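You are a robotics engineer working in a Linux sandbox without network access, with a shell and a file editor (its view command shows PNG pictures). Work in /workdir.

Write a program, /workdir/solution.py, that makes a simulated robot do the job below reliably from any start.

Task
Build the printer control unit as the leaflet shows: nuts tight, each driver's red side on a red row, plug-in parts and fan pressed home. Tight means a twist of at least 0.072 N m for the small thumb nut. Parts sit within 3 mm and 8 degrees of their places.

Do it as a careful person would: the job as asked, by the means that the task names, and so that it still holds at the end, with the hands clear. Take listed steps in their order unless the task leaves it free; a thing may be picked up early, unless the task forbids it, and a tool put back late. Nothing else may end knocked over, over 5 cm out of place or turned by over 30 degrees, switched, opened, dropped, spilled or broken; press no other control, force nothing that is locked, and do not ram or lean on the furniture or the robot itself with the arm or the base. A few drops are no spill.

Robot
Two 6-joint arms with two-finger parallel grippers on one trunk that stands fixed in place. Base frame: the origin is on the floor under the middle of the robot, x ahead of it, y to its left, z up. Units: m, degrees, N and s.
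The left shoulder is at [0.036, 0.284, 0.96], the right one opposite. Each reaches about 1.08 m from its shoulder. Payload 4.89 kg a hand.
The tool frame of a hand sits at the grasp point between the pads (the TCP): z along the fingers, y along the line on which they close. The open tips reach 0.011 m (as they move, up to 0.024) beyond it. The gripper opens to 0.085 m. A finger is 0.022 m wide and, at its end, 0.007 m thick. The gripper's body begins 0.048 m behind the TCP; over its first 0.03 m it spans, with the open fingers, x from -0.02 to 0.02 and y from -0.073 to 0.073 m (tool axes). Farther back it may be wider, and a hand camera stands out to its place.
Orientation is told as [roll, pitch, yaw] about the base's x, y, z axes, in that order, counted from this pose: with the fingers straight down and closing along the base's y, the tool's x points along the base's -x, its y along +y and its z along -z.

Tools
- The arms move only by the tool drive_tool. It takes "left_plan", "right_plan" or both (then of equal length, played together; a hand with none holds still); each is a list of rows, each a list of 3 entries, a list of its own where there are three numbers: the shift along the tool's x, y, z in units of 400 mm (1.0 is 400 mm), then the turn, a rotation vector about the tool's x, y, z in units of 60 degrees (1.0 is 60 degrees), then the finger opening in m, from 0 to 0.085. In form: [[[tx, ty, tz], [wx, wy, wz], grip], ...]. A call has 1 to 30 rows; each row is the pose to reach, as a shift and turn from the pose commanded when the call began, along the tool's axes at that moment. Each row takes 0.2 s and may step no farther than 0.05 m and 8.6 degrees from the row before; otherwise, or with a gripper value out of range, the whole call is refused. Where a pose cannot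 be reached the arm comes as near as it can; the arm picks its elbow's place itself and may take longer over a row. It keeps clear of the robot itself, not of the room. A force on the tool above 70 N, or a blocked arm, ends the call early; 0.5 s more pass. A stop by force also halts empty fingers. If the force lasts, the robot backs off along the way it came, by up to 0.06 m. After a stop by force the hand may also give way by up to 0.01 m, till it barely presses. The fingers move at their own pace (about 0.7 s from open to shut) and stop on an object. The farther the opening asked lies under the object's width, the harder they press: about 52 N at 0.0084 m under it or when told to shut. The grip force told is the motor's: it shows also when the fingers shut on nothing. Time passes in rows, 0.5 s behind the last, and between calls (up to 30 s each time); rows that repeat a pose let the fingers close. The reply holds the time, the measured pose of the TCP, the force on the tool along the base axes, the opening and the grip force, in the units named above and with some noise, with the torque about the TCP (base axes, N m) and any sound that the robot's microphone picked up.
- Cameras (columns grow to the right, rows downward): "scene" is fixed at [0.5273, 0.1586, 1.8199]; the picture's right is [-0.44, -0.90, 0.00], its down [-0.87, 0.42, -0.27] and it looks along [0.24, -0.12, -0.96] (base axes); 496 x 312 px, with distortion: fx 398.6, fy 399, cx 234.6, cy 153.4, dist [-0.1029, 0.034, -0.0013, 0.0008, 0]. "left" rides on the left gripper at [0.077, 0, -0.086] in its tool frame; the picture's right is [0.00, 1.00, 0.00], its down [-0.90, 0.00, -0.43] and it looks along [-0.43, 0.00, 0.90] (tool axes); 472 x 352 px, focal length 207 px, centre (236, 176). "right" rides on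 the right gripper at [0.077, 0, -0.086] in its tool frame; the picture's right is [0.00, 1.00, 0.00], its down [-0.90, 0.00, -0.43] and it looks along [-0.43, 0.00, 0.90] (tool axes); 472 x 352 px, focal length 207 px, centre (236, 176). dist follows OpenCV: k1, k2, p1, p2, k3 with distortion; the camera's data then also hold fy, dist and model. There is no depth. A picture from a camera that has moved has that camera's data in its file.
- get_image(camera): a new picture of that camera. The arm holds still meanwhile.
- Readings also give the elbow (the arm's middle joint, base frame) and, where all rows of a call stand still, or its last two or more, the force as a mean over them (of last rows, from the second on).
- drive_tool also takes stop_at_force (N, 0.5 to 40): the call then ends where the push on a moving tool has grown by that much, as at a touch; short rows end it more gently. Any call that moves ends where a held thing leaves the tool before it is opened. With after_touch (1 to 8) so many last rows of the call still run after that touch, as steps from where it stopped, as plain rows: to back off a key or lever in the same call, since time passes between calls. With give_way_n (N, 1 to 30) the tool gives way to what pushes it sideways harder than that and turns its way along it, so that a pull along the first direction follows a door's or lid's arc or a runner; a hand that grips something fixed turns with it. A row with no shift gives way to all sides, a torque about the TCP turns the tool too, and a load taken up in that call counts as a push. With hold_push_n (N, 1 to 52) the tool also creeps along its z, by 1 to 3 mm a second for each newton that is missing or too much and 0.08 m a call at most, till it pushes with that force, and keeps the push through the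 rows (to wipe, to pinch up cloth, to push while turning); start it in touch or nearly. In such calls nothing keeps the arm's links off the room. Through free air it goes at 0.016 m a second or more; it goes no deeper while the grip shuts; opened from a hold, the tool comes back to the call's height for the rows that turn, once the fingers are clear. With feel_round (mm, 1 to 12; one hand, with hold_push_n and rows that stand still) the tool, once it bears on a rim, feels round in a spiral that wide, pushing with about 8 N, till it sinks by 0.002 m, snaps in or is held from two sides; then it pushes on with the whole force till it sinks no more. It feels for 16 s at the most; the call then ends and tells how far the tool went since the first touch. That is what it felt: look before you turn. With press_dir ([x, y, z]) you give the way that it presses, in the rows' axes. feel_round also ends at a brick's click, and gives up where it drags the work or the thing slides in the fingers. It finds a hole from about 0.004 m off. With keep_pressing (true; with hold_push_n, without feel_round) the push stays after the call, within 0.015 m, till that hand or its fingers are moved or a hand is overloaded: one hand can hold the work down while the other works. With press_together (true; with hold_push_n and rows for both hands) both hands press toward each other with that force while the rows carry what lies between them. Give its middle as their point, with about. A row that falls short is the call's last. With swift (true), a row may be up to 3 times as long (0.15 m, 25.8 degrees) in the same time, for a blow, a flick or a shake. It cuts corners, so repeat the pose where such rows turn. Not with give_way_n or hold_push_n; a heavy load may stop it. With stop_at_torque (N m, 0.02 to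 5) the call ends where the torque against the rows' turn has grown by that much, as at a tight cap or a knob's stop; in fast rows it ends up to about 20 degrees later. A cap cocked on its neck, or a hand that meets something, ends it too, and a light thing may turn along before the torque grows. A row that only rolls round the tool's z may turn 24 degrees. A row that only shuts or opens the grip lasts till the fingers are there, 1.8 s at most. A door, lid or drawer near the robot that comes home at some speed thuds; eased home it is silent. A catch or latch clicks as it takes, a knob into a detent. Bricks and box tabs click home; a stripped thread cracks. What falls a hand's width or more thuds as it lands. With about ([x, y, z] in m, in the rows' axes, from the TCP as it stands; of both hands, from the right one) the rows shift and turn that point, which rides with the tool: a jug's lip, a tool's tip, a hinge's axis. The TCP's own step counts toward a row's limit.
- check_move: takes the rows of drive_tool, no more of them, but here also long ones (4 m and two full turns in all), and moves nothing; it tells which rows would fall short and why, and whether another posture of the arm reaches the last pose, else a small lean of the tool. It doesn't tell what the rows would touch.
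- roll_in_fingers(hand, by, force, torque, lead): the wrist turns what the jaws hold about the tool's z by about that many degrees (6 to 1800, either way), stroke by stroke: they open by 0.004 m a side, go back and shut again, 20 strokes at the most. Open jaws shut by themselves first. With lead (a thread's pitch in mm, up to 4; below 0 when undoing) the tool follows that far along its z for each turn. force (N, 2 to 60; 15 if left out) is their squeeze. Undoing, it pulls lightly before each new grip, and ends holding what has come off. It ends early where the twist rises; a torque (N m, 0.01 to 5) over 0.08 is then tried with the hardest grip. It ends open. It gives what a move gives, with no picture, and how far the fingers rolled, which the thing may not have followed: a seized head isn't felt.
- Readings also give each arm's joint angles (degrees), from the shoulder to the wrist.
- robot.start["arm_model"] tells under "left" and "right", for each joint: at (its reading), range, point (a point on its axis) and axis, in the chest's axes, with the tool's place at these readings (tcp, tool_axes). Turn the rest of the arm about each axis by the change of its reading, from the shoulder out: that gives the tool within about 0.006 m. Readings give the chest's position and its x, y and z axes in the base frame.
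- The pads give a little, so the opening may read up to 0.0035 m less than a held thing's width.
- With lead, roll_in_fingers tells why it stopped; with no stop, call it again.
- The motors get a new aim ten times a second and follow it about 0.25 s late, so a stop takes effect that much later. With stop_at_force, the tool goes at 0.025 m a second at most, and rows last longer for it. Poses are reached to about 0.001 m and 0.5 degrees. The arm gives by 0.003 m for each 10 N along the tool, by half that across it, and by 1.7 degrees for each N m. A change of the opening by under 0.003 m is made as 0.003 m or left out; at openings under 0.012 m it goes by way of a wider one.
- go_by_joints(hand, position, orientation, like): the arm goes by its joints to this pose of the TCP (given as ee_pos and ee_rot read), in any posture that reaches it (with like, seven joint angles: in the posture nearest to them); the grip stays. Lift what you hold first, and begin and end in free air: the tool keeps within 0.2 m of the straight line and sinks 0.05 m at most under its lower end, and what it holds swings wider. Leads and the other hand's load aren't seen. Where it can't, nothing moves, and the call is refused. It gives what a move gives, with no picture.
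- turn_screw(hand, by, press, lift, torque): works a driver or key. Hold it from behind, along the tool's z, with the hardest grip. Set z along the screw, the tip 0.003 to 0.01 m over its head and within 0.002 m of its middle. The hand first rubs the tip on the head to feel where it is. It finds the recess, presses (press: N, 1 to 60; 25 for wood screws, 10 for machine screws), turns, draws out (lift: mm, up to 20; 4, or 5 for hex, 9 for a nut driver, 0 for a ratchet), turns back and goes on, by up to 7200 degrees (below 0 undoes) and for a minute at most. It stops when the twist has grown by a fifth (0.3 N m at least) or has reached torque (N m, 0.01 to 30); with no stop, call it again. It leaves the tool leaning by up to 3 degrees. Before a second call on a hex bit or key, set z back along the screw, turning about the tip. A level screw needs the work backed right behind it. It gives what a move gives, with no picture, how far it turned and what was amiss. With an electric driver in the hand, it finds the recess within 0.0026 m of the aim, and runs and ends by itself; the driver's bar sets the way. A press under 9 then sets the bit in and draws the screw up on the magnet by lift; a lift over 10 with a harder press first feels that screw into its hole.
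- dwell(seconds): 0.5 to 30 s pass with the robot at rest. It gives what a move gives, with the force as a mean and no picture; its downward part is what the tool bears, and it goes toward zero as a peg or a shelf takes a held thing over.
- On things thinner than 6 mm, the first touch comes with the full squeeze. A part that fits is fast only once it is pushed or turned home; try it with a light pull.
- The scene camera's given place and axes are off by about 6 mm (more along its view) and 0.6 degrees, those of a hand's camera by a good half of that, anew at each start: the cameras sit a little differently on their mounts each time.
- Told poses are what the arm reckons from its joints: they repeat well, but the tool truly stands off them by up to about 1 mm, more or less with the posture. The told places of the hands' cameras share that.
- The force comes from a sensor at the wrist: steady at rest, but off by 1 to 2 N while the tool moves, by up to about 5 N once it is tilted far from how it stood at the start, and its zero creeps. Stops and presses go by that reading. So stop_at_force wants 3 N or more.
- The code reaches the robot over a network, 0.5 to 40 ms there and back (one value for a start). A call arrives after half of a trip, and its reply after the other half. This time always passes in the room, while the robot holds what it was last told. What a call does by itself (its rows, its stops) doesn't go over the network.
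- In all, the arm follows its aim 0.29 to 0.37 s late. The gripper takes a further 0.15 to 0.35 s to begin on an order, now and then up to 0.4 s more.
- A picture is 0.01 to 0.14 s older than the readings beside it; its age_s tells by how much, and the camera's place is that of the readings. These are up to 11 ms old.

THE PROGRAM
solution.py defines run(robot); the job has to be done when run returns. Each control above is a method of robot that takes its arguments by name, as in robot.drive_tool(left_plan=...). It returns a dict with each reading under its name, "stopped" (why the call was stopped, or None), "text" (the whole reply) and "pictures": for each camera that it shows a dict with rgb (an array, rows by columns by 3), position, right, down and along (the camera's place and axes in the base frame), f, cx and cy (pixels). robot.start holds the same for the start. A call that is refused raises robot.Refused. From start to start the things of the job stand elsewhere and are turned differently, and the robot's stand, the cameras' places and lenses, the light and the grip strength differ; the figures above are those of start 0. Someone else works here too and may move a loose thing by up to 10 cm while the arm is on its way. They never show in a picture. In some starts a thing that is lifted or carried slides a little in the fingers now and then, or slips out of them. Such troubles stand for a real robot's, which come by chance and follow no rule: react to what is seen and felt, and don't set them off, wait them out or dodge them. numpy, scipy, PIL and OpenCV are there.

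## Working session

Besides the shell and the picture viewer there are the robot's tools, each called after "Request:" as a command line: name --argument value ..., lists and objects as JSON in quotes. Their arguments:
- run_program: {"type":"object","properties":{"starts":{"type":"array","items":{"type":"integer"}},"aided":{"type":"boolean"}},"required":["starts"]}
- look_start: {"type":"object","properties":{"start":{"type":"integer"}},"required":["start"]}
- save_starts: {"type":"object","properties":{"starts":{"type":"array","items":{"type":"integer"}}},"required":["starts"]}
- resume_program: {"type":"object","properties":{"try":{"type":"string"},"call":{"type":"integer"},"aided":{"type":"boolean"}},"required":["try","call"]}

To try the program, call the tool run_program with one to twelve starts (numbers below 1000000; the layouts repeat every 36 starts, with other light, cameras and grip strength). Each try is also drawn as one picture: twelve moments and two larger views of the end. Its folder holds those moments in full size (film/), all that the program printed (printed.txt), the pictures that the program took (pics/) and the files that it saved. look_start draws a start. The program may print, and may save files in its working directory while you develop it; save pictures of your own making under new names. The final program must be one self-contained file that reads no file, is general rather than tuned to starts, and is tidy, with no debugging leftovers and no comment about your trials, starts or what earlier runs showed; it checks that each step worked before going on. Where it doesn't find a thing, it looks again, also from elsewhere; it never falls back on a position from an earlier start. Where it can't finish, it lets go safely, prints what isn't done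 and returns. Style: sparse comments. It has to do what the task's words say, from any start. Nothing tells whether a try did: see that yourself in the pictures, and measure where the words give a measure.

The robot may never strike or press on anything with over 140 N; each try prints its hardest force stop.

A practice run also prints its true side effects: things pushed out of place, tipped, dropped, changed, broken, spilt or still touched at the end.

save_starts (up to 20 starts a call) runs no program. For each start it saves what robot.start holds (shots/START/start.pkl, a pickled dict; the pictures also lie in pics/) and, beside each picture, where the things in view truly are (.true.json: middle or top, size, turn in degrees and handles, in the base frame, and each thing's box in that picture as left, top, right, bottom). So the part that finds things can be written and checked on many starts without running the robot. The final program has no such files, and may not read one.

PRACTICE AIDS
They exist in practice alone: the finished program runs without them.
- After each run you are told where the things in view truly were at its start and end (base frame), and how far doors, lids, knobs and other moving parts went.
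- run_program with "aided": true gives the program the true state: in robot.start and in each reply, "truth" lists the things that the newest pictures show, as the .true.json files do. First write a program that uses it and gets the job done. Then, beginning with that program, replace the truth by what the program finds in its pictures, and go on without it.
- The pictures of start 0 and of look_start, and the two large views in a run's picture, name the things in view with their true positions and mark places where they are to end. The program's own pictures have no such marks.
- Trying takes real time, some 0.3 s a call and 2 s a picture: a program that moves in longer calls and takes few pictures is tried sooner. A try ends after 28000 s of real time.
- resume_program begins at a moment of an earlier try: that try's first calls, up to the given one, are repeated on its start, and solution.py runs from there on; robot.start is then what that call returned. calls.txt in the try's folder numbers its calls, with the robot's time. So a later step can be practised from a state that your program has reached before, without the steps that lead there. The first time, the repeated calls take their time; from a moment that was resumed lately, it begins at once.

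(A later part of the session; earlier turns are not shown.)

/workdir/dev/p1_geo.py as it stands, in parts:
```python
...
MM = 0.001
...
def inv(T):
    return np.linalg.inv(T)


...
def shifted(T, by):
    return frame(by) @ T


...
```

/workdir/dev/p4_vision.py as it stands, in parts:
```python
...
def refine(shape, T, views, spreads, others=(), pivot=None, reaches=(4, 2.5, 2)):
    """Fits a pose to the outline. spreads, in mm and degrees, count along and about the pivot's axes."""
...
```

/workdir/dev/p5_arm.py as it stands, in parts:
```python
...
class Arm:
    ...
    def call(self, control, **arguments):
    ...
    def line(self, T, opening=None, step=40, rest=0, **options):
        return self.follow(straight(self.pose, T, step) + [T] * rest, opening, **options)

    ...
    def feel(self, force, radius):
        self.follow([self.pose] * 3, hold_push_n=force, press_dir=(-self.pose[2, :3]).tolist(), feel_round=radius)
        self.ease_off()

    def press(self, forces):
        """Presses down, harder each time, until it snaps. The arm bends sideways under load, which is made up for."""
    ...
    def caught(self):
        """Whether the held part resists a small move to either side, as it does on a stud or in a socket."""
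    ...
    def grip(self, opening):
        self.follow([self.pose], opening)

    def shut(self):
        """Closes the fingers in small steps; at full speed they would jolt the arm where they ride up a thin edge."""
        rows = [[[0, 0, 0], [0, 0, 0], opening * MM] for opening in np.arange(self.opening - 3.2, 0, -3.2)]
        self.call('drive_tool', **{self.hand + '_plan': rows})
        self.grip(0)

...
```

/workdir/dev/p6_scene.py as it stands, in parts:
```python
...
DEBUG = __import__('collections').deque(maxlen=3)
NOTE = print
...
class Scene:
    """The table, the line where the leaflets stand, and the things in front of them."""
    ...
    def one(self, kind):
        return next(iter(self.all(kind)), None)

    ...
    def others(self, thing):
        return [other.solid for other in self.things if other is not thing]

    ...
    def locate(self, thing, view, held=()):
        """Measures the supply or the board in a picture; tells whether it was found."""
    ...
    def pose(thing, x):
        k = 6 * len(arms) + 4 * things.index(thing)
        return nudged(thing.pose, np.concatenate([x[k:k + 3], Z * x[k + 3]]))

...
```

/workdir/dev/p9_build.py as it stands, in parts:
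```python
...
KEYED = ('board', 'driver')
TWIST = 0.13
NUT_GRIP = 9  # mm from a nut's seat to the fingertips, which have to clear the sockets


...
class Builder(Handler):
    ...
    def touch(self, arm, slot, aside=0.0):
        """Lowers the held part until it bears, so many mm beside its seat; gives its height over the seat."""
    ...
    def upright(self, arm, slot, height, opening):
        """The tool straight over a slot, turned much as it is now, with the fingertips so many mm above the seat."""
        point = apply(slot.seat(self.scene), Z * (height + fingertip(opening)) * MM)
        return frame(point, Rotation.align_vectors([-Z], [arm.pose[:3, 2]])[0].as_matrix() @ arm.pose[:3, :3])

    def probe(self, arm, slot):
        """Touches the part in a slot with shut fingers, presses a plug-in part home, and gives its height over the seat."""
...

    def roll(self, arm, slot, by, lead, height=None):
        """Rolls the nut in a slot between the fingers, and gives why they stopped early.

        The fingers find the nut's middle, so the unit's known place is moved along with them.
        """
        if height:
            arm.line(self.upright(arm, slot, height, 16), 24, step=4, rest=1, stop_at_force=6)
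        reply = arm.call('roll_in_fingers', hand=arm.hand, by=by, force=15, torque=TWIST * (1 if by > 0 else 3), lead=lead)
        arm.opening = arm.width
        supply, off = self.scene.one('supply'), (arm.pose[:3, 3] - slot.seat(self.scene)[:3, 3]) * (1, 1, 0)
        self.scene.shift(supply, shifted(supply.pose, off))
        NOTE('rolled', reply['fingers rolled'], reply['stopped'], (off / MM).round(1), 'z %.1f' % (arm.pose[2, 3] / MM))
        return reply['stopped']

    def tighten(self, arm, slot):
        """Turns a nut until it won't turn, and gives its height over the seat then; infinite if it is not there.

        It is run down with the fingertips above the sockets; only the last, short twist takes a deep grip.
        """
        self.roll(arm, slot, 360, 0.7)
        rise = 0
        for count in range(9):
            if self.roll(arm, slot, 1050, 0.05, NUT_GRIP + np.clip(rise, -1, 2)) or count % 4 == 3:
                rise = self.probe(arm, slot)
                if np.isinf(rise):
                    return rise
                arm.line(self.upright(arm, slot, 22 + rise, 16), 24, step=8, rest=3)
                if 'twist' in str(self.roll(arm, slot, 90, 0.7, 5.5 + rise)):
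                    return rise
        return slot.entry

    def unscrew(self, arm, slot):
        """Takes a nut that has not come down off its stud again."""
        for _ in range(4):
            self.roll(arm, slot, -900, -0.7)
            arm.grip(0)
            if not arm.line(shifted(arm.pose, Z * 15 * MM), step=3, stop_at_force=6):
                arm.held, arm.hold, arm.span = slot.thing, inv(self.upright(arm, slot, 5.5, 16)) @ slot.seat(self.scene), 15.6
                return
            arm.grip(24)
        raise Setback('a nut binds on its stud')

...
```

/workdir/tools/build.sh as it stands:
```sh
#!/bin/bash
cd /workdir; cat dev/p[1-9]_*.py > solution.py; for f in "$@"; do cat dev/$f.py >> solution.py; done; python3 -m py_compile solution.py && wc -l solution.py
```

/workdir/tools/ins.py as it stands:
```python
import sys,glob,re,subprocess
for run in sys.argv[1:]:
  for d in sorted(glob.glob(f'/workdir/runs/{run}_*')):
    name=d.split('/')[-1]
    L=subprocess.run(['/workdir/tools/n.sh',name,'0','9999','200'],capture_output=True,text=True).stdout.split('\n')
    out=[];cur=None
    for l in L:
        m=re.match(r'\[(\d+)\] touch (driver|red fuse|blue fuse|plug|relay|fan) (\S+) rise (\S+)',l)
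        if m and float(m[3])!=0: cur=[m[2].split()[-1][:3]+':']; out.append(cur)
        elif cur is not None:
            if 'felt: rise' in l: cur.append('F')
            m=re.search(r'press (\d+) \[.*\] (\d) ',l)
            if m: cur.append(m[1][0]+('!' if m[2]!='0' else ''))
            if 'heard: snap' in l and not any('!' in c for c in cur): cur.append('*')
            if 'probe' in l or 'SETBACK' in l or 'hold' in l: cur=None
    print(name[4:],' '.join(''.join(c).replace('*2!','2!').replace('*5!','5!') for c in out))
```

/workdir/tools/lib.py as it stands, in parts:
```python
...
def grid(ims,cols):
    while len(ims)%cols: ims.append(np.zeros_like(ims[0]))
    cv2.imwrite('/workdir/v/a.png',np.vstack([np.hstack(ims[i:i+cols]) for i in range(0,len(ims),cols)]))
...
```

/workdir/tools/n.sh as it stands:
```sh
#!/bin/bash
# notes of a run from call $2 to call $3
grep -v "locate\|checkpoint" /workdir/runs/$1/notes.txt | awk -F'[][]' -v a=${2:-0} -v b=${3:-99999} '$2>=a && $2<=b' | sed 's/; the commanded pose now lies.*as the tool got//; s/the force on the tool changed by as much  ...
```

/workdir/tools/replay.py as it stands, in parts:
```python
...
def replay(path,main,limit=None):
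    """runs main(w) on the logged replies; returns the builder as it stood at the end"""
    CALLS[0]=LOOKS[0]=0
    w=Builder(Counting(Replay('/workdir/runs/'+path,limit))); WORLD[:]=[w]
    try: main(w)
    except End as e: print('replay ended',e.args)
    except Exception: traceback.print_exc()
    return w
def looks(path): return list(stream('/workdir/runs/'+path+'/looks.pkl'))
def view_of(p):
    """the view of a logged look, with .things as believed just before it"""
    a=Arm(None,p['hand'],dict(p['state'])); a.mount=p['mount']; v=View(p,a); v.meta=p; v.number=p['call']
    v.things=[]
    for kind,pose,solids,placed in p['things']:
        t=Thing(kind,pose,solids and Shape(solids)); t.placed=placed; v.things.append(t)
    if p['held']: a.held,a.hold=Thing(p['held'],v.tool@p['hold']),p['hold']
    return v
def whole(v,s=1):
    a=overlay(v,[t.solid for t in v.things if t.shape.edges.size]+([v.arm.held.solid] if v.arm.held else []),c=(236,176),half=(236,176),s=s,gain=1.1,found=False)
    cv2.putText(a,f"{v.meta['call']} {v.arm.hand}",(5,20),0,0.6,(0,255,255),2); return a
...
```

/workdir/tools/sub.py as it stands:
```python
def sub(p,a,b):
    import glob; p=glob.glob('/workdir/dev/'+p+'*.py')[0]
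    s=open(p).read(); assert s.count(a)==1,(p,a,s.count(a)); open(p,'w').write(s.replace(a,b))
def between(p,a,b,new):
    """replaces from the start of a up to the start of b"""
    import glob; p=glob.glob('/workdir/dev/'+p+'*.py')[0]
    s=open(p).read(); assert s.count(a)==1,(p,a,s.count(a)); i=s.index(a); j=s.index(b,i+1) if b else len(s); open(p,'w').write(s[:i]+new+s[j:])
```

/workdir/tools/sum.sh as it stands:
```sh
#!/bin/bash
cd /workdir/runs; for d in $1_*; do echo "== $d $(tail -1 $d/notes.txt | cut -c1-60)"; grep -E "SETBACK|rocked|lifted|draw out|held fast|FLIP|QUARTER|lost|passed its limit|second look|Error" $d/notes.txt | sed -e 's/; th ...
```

```bash
cd /workdir && python3 - <<'EOF'
exec(open('tools/sub.py').read())
sub('p9',"NUT_GRIP = 9  # mm from a nut's seat to the fingertips, which have to clear the sockets\n","NUT_GRIP = 6  # mm from a nut's foot to the fingertips\n")
sub('p9',"TWIST = 0.13\n","TWIST, PITCH = 0.13, 0.7\n")
sub('p9',"def roll(self, arm, slot, by, lead, height=None):","def roll(self, arm, slot, by, height=None):")
sub('p9',"reply = arm.call('roll_in_fingers', hand=arm.hand, by=by, force=15, torque=TWIST * (1 if by > 0 else 3), lead=lead)",
 "torque, lead = (TWIST, PITCH) if by > 0 else (3 * TWIST, -PITCH)\n        reply = arm.call('roll_in_fingers', hand=arm.hand, by=by, force=15, torque=torque, lead=lead)")
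between('p9','''    def tighten(self, arm, slot):''','''    def unscrew''','''    def tighten(self, arm, slot):
        """Turns a nut until it won't turn, and gives its height over the seat then; infinite if it is not there."""
        self.roll(arm, slot, 360)
        for count in range(9):
            if self.roll(arm, slot, 1050, NUT_GRIP + 0.5) or count % 4 == 3:
                rise = self.probe(arm, slot)
                if np.isinf(rise):
                    return rise
                arm.line(self.upright(arm, slot, 22 + rise, 16), 24, step=8, rest=3)
                if 'twist' in str(self.roll(arm, slot, 90, NUT_GRIP + rise)):
                    return rise
        return slot.entry

''')
sub('p9',"self.roll(arm, slot, -900, -0.7)","self.roll(arm, slot, -900)")
sub('p9',"inv(self.upright(arm, slot, 5.5, 16))","inv(self.upright(arm, slot, NUT_GRIP, 16))")
sub('p9','''            self.roll(arm, slot, -900)
            arm.grip(0)''','''            self.roll(arm, slot, -900)
            arm.shut()''')
sub('p5','''        rows = [[[0, 0, 0], [0, 0, 0], opening * MM] for opening in np.arange(self.opening - 3.2, 0, -3.2)]
''','''        rows = [[[0, 0, 0], [0, 0, 0], max(opening, 0) * MM] for opening in np.arange(self.opening - 3.2, -3.3, -3.2)]
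''')
EOF
tools/build.sh debug g5; tools/n.sh 027_start41 505 600 150
```

```text
2445 solution.py
[509] probe driver 0.1
[510]    press 25 [-5.1 -2.3 23.9] 0 827.6
[511]    press 50 [-9.  -5.  50.1] 0 827.4
[513] pressed -0.0 [0.5 0.4 2.4]
[514] === slot 12 driver
[520] descent driver move lowest True touched True early 9.2 [-0.7  0.9  1. ]
[521] grip width 35.8 of 22.0
[523] SETBACK driver Setback('the fingers did not get hold of it') take 
[524] === slot 12 driver
[529] descent driver move lowest True touched True early -1.8 [-1.8  0.8 -0.6]
[531] grip width 20.5 of 20.5
[543] descent driver pass lowest True touched True early -1.1 [-1.4  0.6  0.5]
[545] grip width 20.5 of 20.5
[547]    | stopped in row 7: the held thing left the tool 
[547] SETBACK driver Setback('the left arm did not arrive: stopped in row 7: the held thing left the tool; the commanded pose is now the measured one'
[548] lost driver
[550] === slot 12 driver
[555] descent driver set lowest False touched False early 0.3 [-0.3 -0.2  0.3]
[556] grip width 9.3 of 9.4
[559] hold driver 79 q 0.5 0.5 moved [ 0.2 -0.   0.1] [ 0. -0. -0.] w 9.3
[561] hold driver 80 q 0.45 0.45 moved [-0.1  0.   0.1] [-0.  -0.1  0. ] w 9.3
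[563] touch driver -2.2 rise 5.9 [ 0.1 -0.1]
[566] touch driver 0.0 rise 4.9 [0.  0.5]
[567]    |  ['heard: snap']
[567]    press 25 [-5.   3.1 24.8] 1 820.4
[568]   pushed: rise -0.1 [-2.3  0.8  4. ]
[573] probe driver 0.1
[574]    press 25 [-6.5  2.5 24.8] 0 827.6
[575]    press 50 [-8.8  3.1 49.5] 0 827.5
[577] pressed -0.1 [-2.5 -0.4  3.4]
[578] === slot 13 red fuse
[583] descent red fuse pass lowest True touched True early -0.4 [-0.7 -0.4  0.7]
[585]    | stopped in row 1: the held thing left the tool 
[585] grip width 0.0 of 18.3
[587] SETBACK red fuse Setback('the fingers did not get hold of it') take 
[588] === slot 13 red fuse
[595] descent red fuse pass lowest True touched True early -1.0 [-0.8  0.2  0.7]
[597] grip width 17.9 of 18.3
[600] hold red fuse 84 q 0.5 0.5 moved [ 0.4  0.  -0.1] [ 0.  -0.9 -0. ] w 17.9
```

Request:
run_program --starts '[40,42,44,45]'

```text
start 40: the program ran to its end; ended at 2285 s after 844 calls; force stops 0; side effects: none; picture: runs/030_start40/film.png
truly, at the start (base frame, m): power supply middle [0.86, -0.1, 0.758], turned -90.0 degrees; printer mainboard middle [0.772, -0.338, 0.747], turned -123.0 degrees; nylon standoff middle [0.952, -0.152, 0.736], turned 15.0 degrees; nylon standoff middle [0.768, -0.048, 0.736], turned 80.0 degrees; nylon standoff middle [0.679, 0.005, 0.736], turned -43.0 degrees; nylon standoff middle [0.939, 0.275, 0.736], turned 25.0 degrees; small thumb nut middle [0.695, -0.165, 0.736], turned -27.0 degrees; small thumb nut middle [0.653, -0.298, 0.736], turned -99.0 degrees; small thumb nut middle [0.735, -0.097, 0.736], turned 89.0 degrees; small thumb nut middle [0.932, -0.308, 0.736], turned -159.0 degrees; stepper driver middle [0.801, 0.287, 0.737], turned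 -40.0 degrees; stepper driver middle [0.727, 0.129, 0.737], turned -70.0 degrees; stepper driver middle [0.765, -0.154, 0.737], turned 95.0 degrees; stepper driver middle [0.74, -0.007, 0.737], turned 99.0 degrees; red fuse middle [0.925, 0.183, 0.732], turned 176.0 degrees; blue fuse middle [0.703, 0.049, 0.732], turned 178.0 degrees
truly, at the end (base frame, m): power supply middle [0.789, -0.088, 0.758], turned -92.0 degrees; printer mainboard middle [0.789, -0.087, 0.783], turned -92.0 degrees; nylon standoff middle [0.768, -0.166, 0.772], turned 18.0 degrees; nylon standoff middle [0.805, -0.167, 0.772], turned -3.0 degrees; small thumb nut middle [0.773, -0.008, 0.786], turned -82.0 degrees; small thumb nut middle [0.805, -0.167, 0.785], turned -83.0 degrees; small thumb nut middle [0.767, -0.166, 0.786], turned 49.0 degrees; small thumb nut middle [0.811, -0.009, 0.786], turned -136.0 degrees; stepper driver middle [0.805, -0.074, 0.793], turned -92.0 degrees; stepper driver middle [0.805, -0.048, 0.793], turned -92.0 degrees; stepper driver middle [0.803, -0.1, 0.793], turned -92.0 degrees; stepper driver middle [0.803, -0.126, 0.793], turned -92.0 degrees; red fuse middle [0.776, -0.036, 0.791], turned 88.0 degrees; blue fuse middle [0.775, -0.059, 0.791], turned -93.0 degrees; yellow relay middle [0.773, -0.086, 0.795], turned -92.0 degrees; green terminal plug middle [0.772, -0.113, 0.792], turned 88.0 degrees
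The control unit is built.
3 setbacks; done 19

start 42: the program ran to its end; ended at 2668 s after 1005 calls; force stops 0; side effects: none; picture: runs/030_start42/film.png
truly, at the start (base frame, m): power supply middle [0.848, -0.089, 0.758], turned -167.0 degrees; printer mainboard middle [0.968, -0.31, 0.747], turned -101.0 degrees; nylon standoff middle [0.91, 0.347, 0.736], turned 158.0 degrees; nylon standoff middle [0.804, 0.256, 0.736], turned -10.0 degrees; nylon standoff middle [0.725, 0.015, 0.736], turned -31.0 degrees; small thumb nut middle [0.835, -0.333, 0.736], turned -137.0 degrees; small thumb nut middle [0.733, -0.261, 0.736], turned -129.0 degrees; small thumb nut middle [0.7, -0.059, 0.736], turned -93.0 degrees; small thumb nut middle [0.744, -0.34, 0.736], turned -149.0 degrees; stepper driver middle [0.976, 0.379, 0.737], turned 130.0 degrees; stepper driver middle [0.841, 0.051, 0.737], turned -50.0 degrees; stepper driver middle [0.792, 0.341, 0.737], turned 166.0 degrees; stepper driver middle [0.885, 0.387, 0.737], turned -168.0 degrees; red fuse middle [0.833, 0.181, 0.732], turned -76.0 degrees; blue fuse middle [0.818, 0.302, 0.732], turned -172.0 degrees; yellow relay middle [0.99, 0.15, 0.737], turned -69.0 degrees
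truly, at the end (base frame, m): power supply middle [0.807, -0.077, 0.758], turned -169.0 degrees; printer mainboard middle [0.806, -0.077, 0.783], turned -169.0 degrees; nylon standoff middle [0.733, -0.11, 0.772], turned -155.0 degrees; nylon standoff middle [0.726, -0.073, 0.772], turned -17.0 degrees; small thumb nut middle [0.888, -0.08, 0.785], turned -97.0 degrees; small thumb nut middle [0.733, -0.111, 0.785], turned -119.0 degrees; small thumb nut middle [0.881, -0.043, 0.785], turned -11.0 degrees; small thumb nut middle [0.726, -0.073, 0.785], turned -151.0 degrees; stepper driver middle [0.771, -0.098, 0.793], turned -170.0 degrees; stepper driver middle [0.822, -0.089, 0.793], turned -169.0 degrees; stepper driver middle [0.848, -0.084, 0.793], turned -170.0 degrees; stepper driver middle [0.796, -0.094, 0.793], turned -170.0 degrees; red fuse middle [0.853, -0.053, 0.791], turned -170.0 degrees; blue fuse middle [0.83, -0.057, 0.791], turned 11.0 degrees; yellow relay middle [0.803, -0.06, 0.795], turned 10.0 degrees; green terminal plug middle [0.753, -0.069, 0.791], turned -170.0 degrees
The control unit is built.
4 setbacks; done 19

start 44: the program ran to its end; ended at 2267 s after 806 calls; force stops 0; side effects: none; picture: runs/030_start44/film.png
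truly, at the start (base frame, m): power supply middle [0.883, -0.11, 0.758], turned -92.0 degrees; printer mainboard middle [0.895, -0.398, 0.747], turned -90.0 degrees; nylon standoff middle [0.661, -0.26, 0.736], turned 149.0 degrees; nylon standoff middle [0.796, -0.032, 0.736], turned 139.0 degrees; nylon standoff middle [0.661, 0.189, 0.736], turned 87.0 degrees; nylon standoff middle [0.69, 0.12, 0.736], turned -64.0 degrees; small thumb nut middle [0.649, -0.041, 0.736], turned -43.0 degrees; small thumb nut middle [0.702, -0.275, 0.736], turned -46.0 degrees; small thumb nut middle [0.743, -0.337, 0.736], turned -22.0 degrees; small thumb nut middle [0.828, -0.339, 0.736], turned 178.0 degrees; stepper driver middle [0.822, 0.059, 0.742], turned -45.0 degrees; stepper driver middle [0.933, 0.126, 0.737], turned 108.0 degrees; stepper driver middle [0.77, 0.086, 0.737], turned 151.0 degrees; stepper driver middle [0.72, 0.006, 0.737], turned -54.0 degrees; red fuse middle [0.768, 0.361, 0.732], turned 35.0 degrees; blue fuse middle [0.711, 0.091, 0.732], turned 39.0 degrees
truly, at the end (base frame, m): power supply middle [0.812, -0.083, 0.758], turned -94.0 degrees; printer mainboard middle [0.812, -0.083, 0.783], turned -94.0 degrees; nylon standoff middle [0.788, -0.16, 0.772], turned 136.0 degrees; small thumb nut middle [0.798, -0.003, 0.785], turned -16.0 degrees; small thumb nut middle [0.836, -0.005, 0.785], turned -44.0 degrees; small thumb nut middle [0.826, -0.163, 0.785], turned 5.0 degrees; small thumb nut middle [0.788, -0.16, 0.785], turned 139.0 degrees; stepper driver middle [0.824, -0.123, 0.793], turned -94.0 degrees; stepper driver middle [0.826, -0.097, 0.793], turned -94.0 degrees; stepper driver middle [0.828, -0.071, 0.793], turned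 -94.0 degrees; stepper driver middle [0.83, -0.045, 0.793], turned -94.0 degrees; red fuse middle [0.801, -0.032, 0.791], turned 86.0 degrees; blue fuse middle [0.799, -0.055, 0.791], turned 86.0 degrees; yellow relay middle [0.796, -0.082, 0.795], turned 86.0 degrees; green terminal plug middle [0.792, -0.133, 0.791], turned -94.0 degrees; green terminal plug middle [0.794, -0.109, 0.791], turned -94.0 degrees
The control unit is built.
2 setbacks; done 19

start 45: the program ran to its end; ended at 2365 s after 842 calls; force stops 0; side effects: none; picture: runs/030_start45/film.png
truly, at the start (base frame, m): power supply middle [0.889, 0.02, 0.758], turned -87.0 degrees; printer mainboard middle [0.89, -0.2, 0.747], turned -90.0 degrees; nylon standoff middle [0.661, 0.129, 0.736], turned -66.0 degrees; nylon standoff middle [0.75, 0.162, 0.736], turned 114.0 degrees; nylon standoff middle [0.689, 0.2, 0.736], turned 100.0 degrees; nylon standoff middle [0.787, 0.428, 0.736], turned -132.0 degrees; small thumb nut middle [0.669, -0.191, 0.736], turned -122.0 degrees; small thumb nut middle [0.951, -0.258, 0.736], turned 9.0 degrees; small thumb nut middle [0.815, -0.185, 0.736], turned -102.0 degrees; small thumb nut middle [0.756, -0.13, 0.736], turned -50.0 degrees; stepper driver middle [0.941, 0.251, 0.737], turned -139.0 degrees; stepper driver middle [0.858, 0.478, 0.737], turned -136.0 degrees; stepper driver middle [0.675, 0.317, 0.737], turned 92.0 degrees; stepper driver middle [0.772, 0.114, 0.737], turned -105.0 degrees; red fuse middle [0.863, 0.285, 0.737], turned 74.0 degrees; blue fuse middle [0.872, 0.379, 0.737], turned 9.0 degrees
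truly, at the end (base frame, m): power supply middle [0.788, 0.023, 0.758], turned -88.0 degrees; printer mainboard middle [0.789, 0.024, 0.783], turned -88.0 degrees; nylon standoff middle [0.809, -0.055, 0.772], turned -109.0 degrees; nylon standoff middle [0.771, -0.056, 0.772], turned 172.0 degrees; small thumb nut middle [0.772, -0.056, 0.785], turned -153.0 degrees; small thumb nut middle [0.809, -0.055, 0.785], turned -4.0 degrees; small thumb nut middle [0.767, 0.102, 0.785], turned -145.0 degrees; small thumb nut middle [0.805, 0.103, 0.785], turned -86.0 degrees; stepper driver middle [0.805, -0.015, 0.793], turned -88.0 degrees; stepper driver middle [0.803, 0.037, 0.793], turned -88.0 degrees; stepper driver middle [0.804, 0.011, 0.793], turned -88.0 degrees; stepper driver middle [0.802, 0.063, 0.793], turned -88.0 degrees; red fuse middle [0.772, 0.073, 0.791], turned -88.0 degrees; blue fuse middle [0.773, 0.05, 0.791], turned 92.0 degrees; yellow relay middle [0.772, 0.023, 0.795], turned 92.0 degrees; green terminal plug middle [0.774, -0.028, 0.791], turned 92.0 degrees
The control unit is built.
0 setbacks; done 19
```

```bash
cd /workdir; tools/sum.sh 030; python3 tools/ins.py 030; for r in runs/030_start*; do grep "rolled\|probe nut\|=== slot [5-9] " $r/notes.txt | sed 's/\[[0-9]*\] //; s/the twist at the wrist rose to the torque asked for/T/; s/None//; s/\[.*\] z /z/; s/rolled //; s/probe nut /p/; s/=== slot/\n/; s/\.0 / /; s/  */ /g' | tr '\n' ';' | sed "s/; *\([5-9]\) \(nut\|driver\)/\n  \1/g; s/^/$(basename $r)/" | grep -v "^  9" | cut -c1-200; done
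```

```text
== 030_start40 [844] memory MB 373 cpu 68
[502] SETBACK red fuse 'the fingers did not get hold of it') take 
[520] SETBACK red fuse 'the fingers did not get hold of it') take 
[725] lifted False [-0.75 -1.02  0.43] [-1.1 -1.4 -0.2] 26.7
[740] SETBACK relay 'the left arm did not arrive: stopped in row 10 (left hand): the held thing left the tool') travel 
[741] lost relay
[786] held fast
== 030_start42 [1005] memory MB 419 cpu 103
[101]   second look [0.32, 0.47, 0.45, 0.45] 0.6
[216] SETBACK nut Moved('the unit is not where it was') sight 
[511]   second look [0.45, 0.79, 0.28, 0.64] 0.0
[588] SETBACK red fuse 'it cannot be set in as it is held') hover 
[777]   second look [0.28, 0.5, 0.41, 0.41] 0.3
[890] SETBACK fan Moved('the unit is not where it was') sight 
[963] SETBACK fan 'it does not go in') insert 
== 030_start44 [806] memory MB 361 cpu 64
[306]   second look [0.37, 0.57, 0.32, 0.6] 0.0
[443] lifted False [-0.38 -0.03  0.47] [-0.6  0.2  0. ] 22.7
[458] SETBACK driver 'the left arm did not arrive: stopped in row 4 (left hand): the held thing left the tool') travel 
[459] lost driver
[666] SETBACK plug 'the left arm did not arrive: stopped in row 7 (left hand): the held thing left the tool') travel 
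[667] lost plug
== 030_start45 [842] memory MB 342 cpu 61
[353]   second look [0.2, 0.37, 0.33, 0.33] 1.0
[507] lifted False [1.08 0.17 0.36] [ 1.1  0.3 -0.3] 17.9
[577] lifted False [0.36 0.35 0.21] [ 0.9  0.1 -0.2] 12.7
[769]   second look [0.56, 0.72, 0.54, 0.54] 1.0
start40 dri:F25! dri:F2! dri:*F dri:F2! fus:F2! fus:*F plu:*F plu:F2! rel:F255 fan:F2!
start42 dri:*F dri:*F dri:F2! dri:*F fus:F255 fus: fus:*F fus:F255 plu:F2! plu:F2! rel:F25! fan: fan: fan: fan: fan:F25!
start44 dri:*F dri:*F dri:F2! dri:*F fus:F2! fus:*F plu:F2! plu:*F rel:F25! fan:F25!
start45 dri:F25! dri:F2! dri:*F dri:*F fus:F255 fus:*F plu:*F plu:*F rel:F2! fan:F25!
030_start40
  5;360 z813.9;1050 z809.2;755 T z809.3;p-0.3;1 T z809.1;
  6;360 z814.9;870 z810.7;900 z810.4;30 T z810.3;p-0.2;1 T z810.1;
  7;360 z814.2;1050 z810.0;755 T z810.4;p-0.8;1 T z809.3;
  8;360 z814.5;1050 z810.2;745 T z810.3;p-0.9;1 T z809.6;
030_start42
  5;360 z813.7;1050 z808.5;741 T z809.4;p0.1;1 T z809.9;
  6;360 z814.3;1050 z810.5;792 T z811.5;p-0.5;0 T z811.1;
  7;
  7;360 z815.0;1050 z807.3;751 T z809.0;p0.1;1 T z810.6;
  8;360 z814.6;1050 z810.8;751 T z810.3;p-0.4;1 T z810.3;
030_start44
  5;360 z814.6;1050 z808.2;742 T z809.9;p0.0;0 T z810.7;
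  6;360 z814.0;860 z808.9;900 z811.0;39 T z812.1;p0.0;0 T z810.9;
  7;360 z813.4;1050 z809.6;742 T z810.9;p-0.5;0 T z810.7;
  8;360 z814.3;1050 z810.4;743 T z810.5;p-0.1;0 T z811.0;
030_start45
  5;360 z813.6;1050 z808.5;752 T z808.9;p-0.3;1 T z809.2;
  6;360 z815.3;1040 z809.4;794 T z810.2;p-0.5;1 T z810.0;
  7;360 z813.9;1050 z808.5;743 T z810.3;p-0.6;0 T z809.1;
  8;360 z813.4;1050 z810.2;743 T z810.0;p-0.7;1 T z809.8;
```

View /workdir/runs/030_start42/film.png

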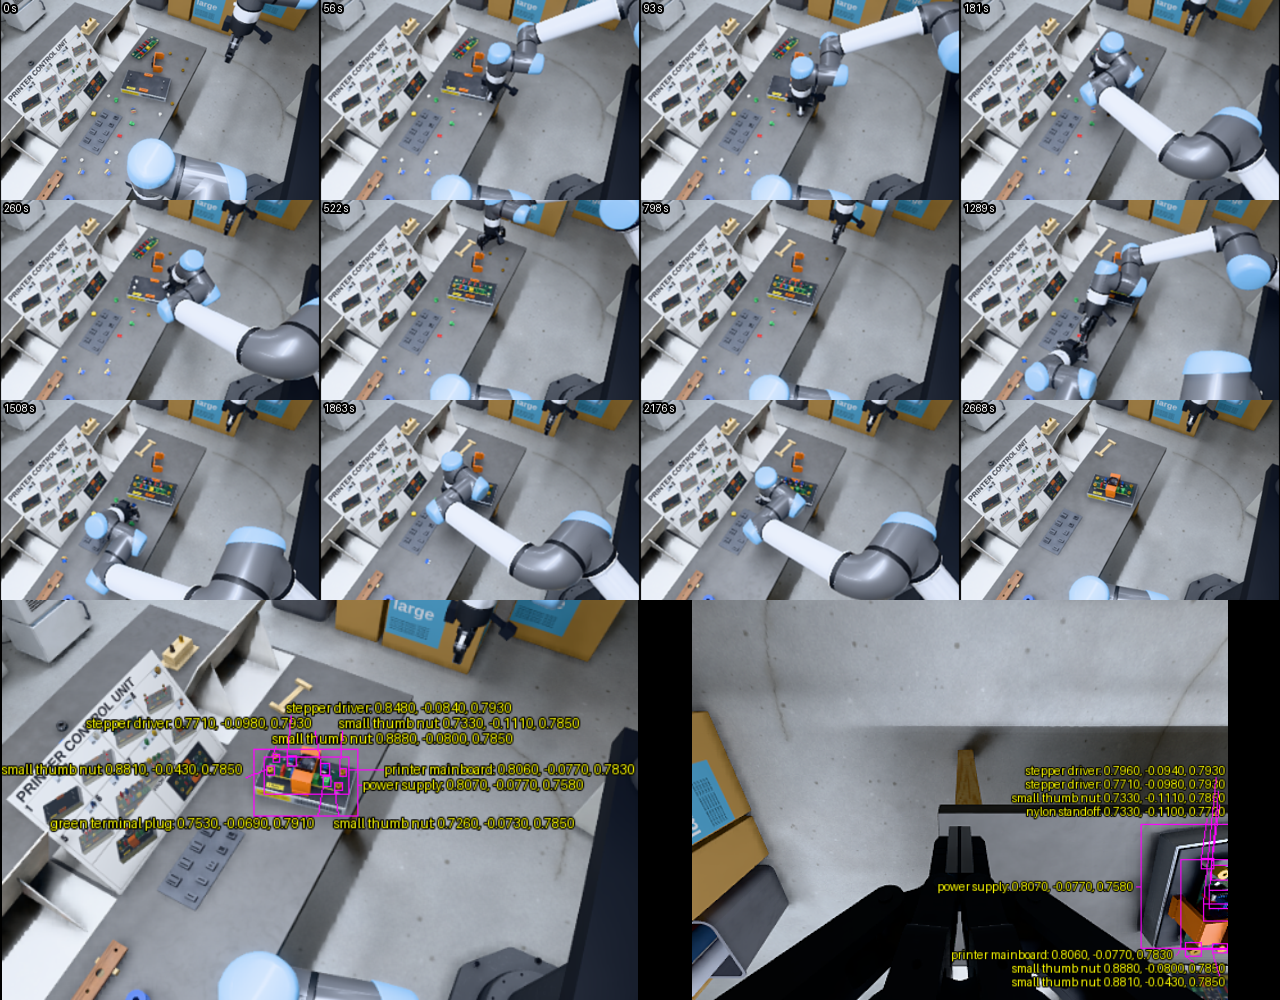

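```bash
cd /workdir && ls runs/030_start42 | tr '\n' ' '; ls runs/030_start42/film | tr '\n' ' '; echo; grep -a "^\[21[0-6]\]" runs/030_start42/notes.txt | cut -c1-170; tools/n.sh 030_start42 555 700 140
```

```text
calls.txt cp_0.py cp_1.py cp_10.py cp_11.py cp_12.py cp_13.py cp_14.py cp_15.py cp_16.py cp_17.py cp_18.py cp_2.py cp_3.py cp_4.py cp_5.py cp_6.py cp_7.py cp_8.py cp_9.py cp_placed.py film film.png looks.pkl notes.txt pics printed.txt replies.pkl solution.py 00_0s.png 01_56s.png 02_93s.png 03_181s.png 04_260s.png 05_522s.png 06_798s.png 07_1289s.png 08_1508s.png 09_1863s.png 10_2176s.png 11_2668s.png 
[211] descent nut set lowest False touched False early 0.5 [-0.1  0.1  0. ]
[213] grip width 16.0 of 15.6
[216] SETBACK nut Moved('the unit is not where it was') sight 
[556] hold red fuse 86 q 0.74 0.74 moved [-0.9 -0.2 -0.2] [ 1.  -0.4 -0. ] w 5.3
[564] touch red fuse -2.2 rise 5.3 [0.2 0.5]
[567] touch red fuse 0.0 rise 5.6 [0.1 0.1]
[568]    | stopped in row 3: it sank and bears again, or is held from two sides ['the right tool went since the first touch: [-0.0007, 0.001
[568]   felt: rise -5.6
[569]    press 25 [-6.5 -2.1 23.5] 0 812.5
[570]    press 50 [-10.9  -4.   49.3] 0 812.3
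[571]    press 52 [-6.7 -1.4 50.7] 0 812.3
[573]   pushed: rise -5.6 [-2.  -0.3  3.1]
[576]    caught [-1.6  5.1  0.6] 3.5
[579] hold red fuse 89 q 0.0 0.54 moved [-2.5  0.2 -2.5] [-0.   8.3  0.2] w 5.3
[587] touch red fuse 2.2 rise 1.2 [-0.3  0.2]
[588] SETBACK red fuse Setback('it cannot be set in as it is held') hover 
[595] === slot 13 red fuse
[603] descent red fuse pass lowest True touched True early -2.0 [-0.9  1.1  0.1]
[606] grip width 17.9 of 18.3
[609] hold red fuse 94 q 0.54 0.54 moved [ 0.2 -0.   0.1] [-0.   0.2  0. ] w 17.9
[613] taker q 0.73 support 34 [-0.6  0.4 -0.5] [-0.  -0.1  0. ] short 0.0
[616] handover touched False [-0.5  0.1  0.5] width 5.3 of 5.2 [-2.3  2.  -2.7] [-1.3 -1.9 -2.4]
[621] hold red fuse 96 q 0.61 0.61 moved [-1.2  0.1 -0.4] [-0.6 -0.4  0. ] w 5.3
[627] touch red fuse 2.2 rise 5.9 [ 0.1 -0.3]
[632] touch red fuse 0.0 rise 5.3 [-0.1 -0.1]
[633]    | stopped in row 3: it sank and bears again, or is held from two sides ['the right tool went since the first touch: [0.0006, -0.000
[633]   felt: rise -0.8
[638] probe red fuse 0.4
[639]    press 25 [-5.4 -1.7 24.8] 0 824.7
[640]    press 50 [-7.1 -3.4 50.9] 0 824.5
[642] pressed 0.4 [-0.7  0.2  3.5]
[643] === slot 14 blue fuse
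[649] descent blue fuse pass lowest False touched False early 0.4 [-1.3  1.  -0.7]
[651] grip width 17.9 of 18.3
[654] hold blue fuse 100 q 0.39 0.39 moved [-0.4  0.1 -0.5] [-0.  -1.3 -0. ] w 17.9
[658] taker q 0.70 support 38 [-0.2  0.6 -0.2] [ 0.  -0.  -0.1] short 0.0
[661] handover touched False [ 0.2  0.3 -0.2] width 5.7 of 5.2 [-0.5  2.2 -3.2] [-2.1 -2.2 -2.7]
[666] hold blue fuse 102 q 0.72 0.72 moved [-0.3 -0.1 -0.1] [ 0.5 -0.1 -0. ] w 5.3
[674] touch blue fuse 2.2 rise 5.8 [-0.2  0.2]
[677] touch blue fuse 0.0 rise 4.9 [-0.2 -0.2]
[678]    | stopped in row 3: it sank and bears again, or is held from two sides ['the right tool went since the first touch: [0.0002, 0.0001
[678]   felt: rise -6.7
[679]    press 25 [-7.  -2.2 24.4] 0 812.6
[680]    press 50 [-10.3  -3.1  49.1] 0 812.3
[681]    press 52 [-5.9 -0.5 50.8] 0 812.3
[683]   pushed: rise -6.7 [-0.2  0.4  1.3]
[686]    caught [-2.1  4.4  2.8] 1.6
[691] probe blue fuse 3.9
[692]    |  ['heard: snap']
[692]    press 25 [-4.3 -1.2 24.6] 1 825.0
[693] pressed 0.3 [-0.5  0.7  6. ]
[694] === slot 15 plug
[700] descent plug pass lowest True touched True early -1.6 [-1.3  1.1 -0.6]
```

```bash
cd /workdir && tools/n.sh 030_start42 865 1005 150; echo; tools/n.sh 030_start40 765 800 150; echo;  tools/n.sh 030_start45 505 570 150
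```

```text
[867] taker q 0.58 support 71 [-0.3 -1.6  0.8] [-0.4 -0.2 -0.3] short 0.0
[871] handover touched False [-0.7 -0.5 -0.5] width 39.9 of 40.0 [-1.9 -1.6 -4.4] [-0.8  2.1 -1.5]
[876] hold fan 127 q 0.44 0.44 moved [-0.8 -0.3  1.7] [ 0.5 -2.2 -0. ] w 39.9
[878] hold fan 128 q 0.51 0.51 moved [-0.2 -0.1  0.2] [ 0.1 -0.5  0. ] w 39.9
[881] touch fan 2.2 rise 1.0 [-0.5 -1. ]
[885] hold fan 129 q 0.63 0.63 moved [-1.2  0.2  2.3] [-0.3  1.2 -0.4] w 39.9
[888] hold fan 130 q 0.46 0.46 moved [-0.2 -0.2  1.3] [ 0.2 -0.1 -0. ] w 39.9
[890] SETBACK fan Moved('the unit is not where it was') sight 
[924] === slot 18 fan
[929] descent fan set lowest False touched False early 0.2 [-0.5  0.7  0.3]
[931] grip width 39.9 of 40.0
[934] hold fan 145 q 0.67 0.67 moved [-0.2 -0.3 -0.1] [ 0.4 -0.3 -0. ] w 39.9
[936] hold fan 146 q 0.68 0.68 moved [-0.1 -0.1 -0. ] [-0.  -0.1  0. ] w 39.9
[940] touch fan 2.2 rise 0.1 [ 0.3 -0. ]
[943] hold fan 147 q 0.67 0.67 moved [-1.9 -0.   3.4] [-0.2 -0.1  0.2] w 39.9
[945] hold fan 148 q 0.67 0.67 moved [-0.2  0.   0.6] [-0.1  0.1 -0.1] w 39.9
[947] hold fan 149 q 0.71 0.71 moved [0.1 0.  0. ] [-0.   0.1 -0.1] w 39.9
[951] touch fan 2.2 rise -0.4 [-0.4 -0.7]
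[954] hold fan 150 q 0.71 0.71 moved [-2.  -0.1  3.4] [-0.1 -0.1  0.2] w 39.9
[956] hold fan 151 q 0.7 0.7 moved [-0.2  0.   0.5] [ 0.  -0.1 -0.1] w 39.9
[958] hold fan 152 q 0.67 0.67 moved [0.1 0.  0. ] [-0.1  0.3 -0. ] w 39.9
[962] touch fan 2.2 rise -0.4 [ 0.2 -0.8]
[963] SETBACK fan Setback('it does not go in') insert 
[970] === slot 18 fan
[975] descent fan set lowest False touched False early -0.6 [-0.3  0.5  0.2]
[977] grip width 39.9 of 40.0
[980] hold fan 154 q 0.69 0.69 moved [-0.   0.2  0.3] [-0.2 -0.2  0.2] w 39.9
[982] hold fan 155 q 0.69 0.69 moved [ 0.1  0.  -0. ] [-0.   0.1  0. ] w 39.9
[985] touch fan -2.2 rise 5.4 [-0.5 -0.2]
[988] touch fan 0.0 rise 4.1 [0.4 0.8]
[989]    |  ['the right tool went since the first touch: [-0.0011, 0.0007, 0.0]']
[990]   felt: rise 1.2
[991]    press 25 [-3.2 -2.2 25.9] 0 839.1
[992]    |  ['heard: snap']
[992]    press 50 [-7.4 -3.7 50.9] 1 837.5
[993]   pushed: rise -0.7 [ 0.5 -0.9  5.5]
[998] probe fan -1.4
[999]    press 25 [-7.4 -2.7 26.2] 0 848.9
[1000]    press 50 [-10.4  -3.7  50.8] 0 848.8
[1002] pressed -1.4 [-1.1 -0.3  2.7]
[1005] memory MB 419 cpu 103

[766] hold relay 100 q 0.55 0.55 moved [1.  0.  0.5] [-0.  -0.6  0. ] w 15.3
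[768] hold relay 101 q 0.63 0.63 moved [-0.1  0.   0.3] [-0.  -1.4  0. ] w 15.3
[770] hold relay 102 q 0.67 0.67 moved [-0.4  0.   0.2] [-0.  -1.4  0. ] w 15.3
[773] touch relay -2.2 rise 8.1 [ 0.4 -0. ]
[776] touch relay 0.0 rise 6.7 [ 0.2 -0.3]
[777]    | stopped in row 3: it sank and bears again, or is held from two sides ['the left tool went since the first touch: [0.0006, -0.0027, -0.0023]
[777]   felt: rise 4.2
[778]    press 25 [-3.9  2.3 24. ] 0 828.3
[779]    press 50 [-6.7  4.3 49.1] 0 824.5
[780]    press 52 [-5.8  2.6 52.1] 0 824.0
[782]   pushed: rise -0.1 [ 0.1 -2.4  1.8]
[785]    caught [-2.6  1.9  0.1] 2.5
[786] held fast
[791] probe relay 4.8
[792]    press 25 [-4.3  4.2 24.4] 0 835.2
[793]    |  ['heard: snap']
[793]    press 50 [-12.5  12.3  49.6] 1 831.2
[795] pressed 0.3 [-0.5 -0.2 -0.6]
[796] === slot 18 fan

[505] grip width 17.9 of 19.2
[507] lifted False [1.08 0.17 0.36] [ 1.1  0.3 -0.3] 17.9
[517] descent red fuse pass lowest True touched True early -1.3 [0.4 0.7 1.2]
[520] grip width 17.9 of 18.3
[524] hold red fuse 69 q 0.44 0.44 moved [ 0.7 -0.  -0.1] [-0. -1.  0.] w 17.9
[527] taker q 0.43 support 23 [ 0.  -0.4  0. ] [-0.  0. -0.] short 0.7
[531] handover touched False [-0.2 -0.1  0.2] width 5.7 of 5.2 [1.7 0.  0.1] [-0.3  1.6 -1.8]
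[536] hold red fuse 71 q 0.46 0.46 moved [-0.4  0.2 -0.1] [-1.4 -0.2  0. ] w 5.2
[544] touch red fuse -2.2 rise 7.3 [ 0.4 -0.4]
[548] touch red fuse 0.0 rise 4.9 [ 0.1 -0.1]
[549]    | stopped in row 3: it sank and bears again, or is held from two sides ['the right tool went since the first touch: [-0.0017, 0.0013, -0.0133
[549]   felt: rise -8.6
[550]    press 25 [-7.8 -3.1 25.6] 0 811.4
[551]    press 50 [-10.1  -5.3  50.4] 0 811.1
[552]    press 52 [-4.9 -1.2 50.7] 0 811.1
[554]   pushed: rise -8.6 [-4.   1.1  2.5]
[557]    caught [-2.   3.7  1.7] 2.2
[562] probe red fuse 4.9
[563]    |  ['heard: snap']
[563]    press 25 [-2.5 -2.6 25.4] 1 823.5
[564] pressed -0.0 [-0.1 -1.3  5.1]
[565] === slot 14 blue fuse
```

```bash
cd /workdir && python3 - <<'EOF'
exec(open('tools/sub.py').read())
between('p9','''        part = arm.pose @ arm.hold
        sight =''','''        entered = ''','''        if error > -3 or not arm.caught():
            part = arm.pose @ arm.hold
            sight = part[:3, 3] - (arm.pose @ arm.mount)[:3, 3] if arm.seen else Z
            arm.hold = inv(arm.pose) @ shifted(part, -sight / sight[2] * np.clip(error, -4, 4) * MM)
            if abs(error) > 4:
                return False
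            self.touch(arm, slot)
        if self.rise(arm, slot) < slot.entry - 0.6:
            arm.press((25,))
        if arm.snaps == snaps:
            arm.feel(25, radius)
            NOTE('  felt: rise %.1f' % self.rise(arm, slot))
        rise = self.rise(arm, slot)
''')
EOF
cat > /tmp/a.py <<'EOF'
exec(open('/workdir/tools/replay.py').read())
L=looks('030_start42')
ims=[]
for p in L:
    if p['call'] in (216,888,890) or 245<p['call']<262 and p['held']:
        v=view_of(p)
        for k in ('supply','board'):
            v=view_of(p); sc=Scene(); sc.things=v.things; sc.table=sc.one('supply').pose[2,3]; sc.back=1.05
            t=sc.one(k); f=refine(t.shape,t.pose,[v],(3,3,1,.15,.15,1.5),sc.others(t)+[v.arm.held.solid],reaches=(6,4,2.5,2))
            ok=sc.locate(sc.one(k),v,[v.arm.held.solid]); print(p['call'],p['held'],ok,DEBUG[-1][1],np.round(DEBUG[-1][2:4],2),np.round(DEBUG[-1][4],1),'near',round(f.quality,2),round(f.support))
        v=view_of(p); ims.append(whole(v,2))
grid([ims[0],ims[1],ims[-2],ims[-1]],2)
EOF
python3 /tmp/a.py
```

```text
216 nut False supply [ 0.55 27.77] [4.2 1.8] near 0.24 10
216 nut True board [  0.74 119.88] [2.4 2.3] near 0.74 120
260 nut True supply [ 0.63 66.22] [0.4 0. ] near 0.63 66
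260 nut True board [ 0.71 60.65] [0.7 0.1] near 0.71 61
888 fan True supply [ 0.56 43.27] [0.4 0.1] near 0.56 43
888 fan False board [ 0.23 22.34] [1.1 0.5] near 0.23 22
890 fan False supply [ 0.59 45.22] [1.5 0.1] near 0.47 37
890 fan False board [ 0.27 24.64] [1.4 0.7] near 0.27 25
```

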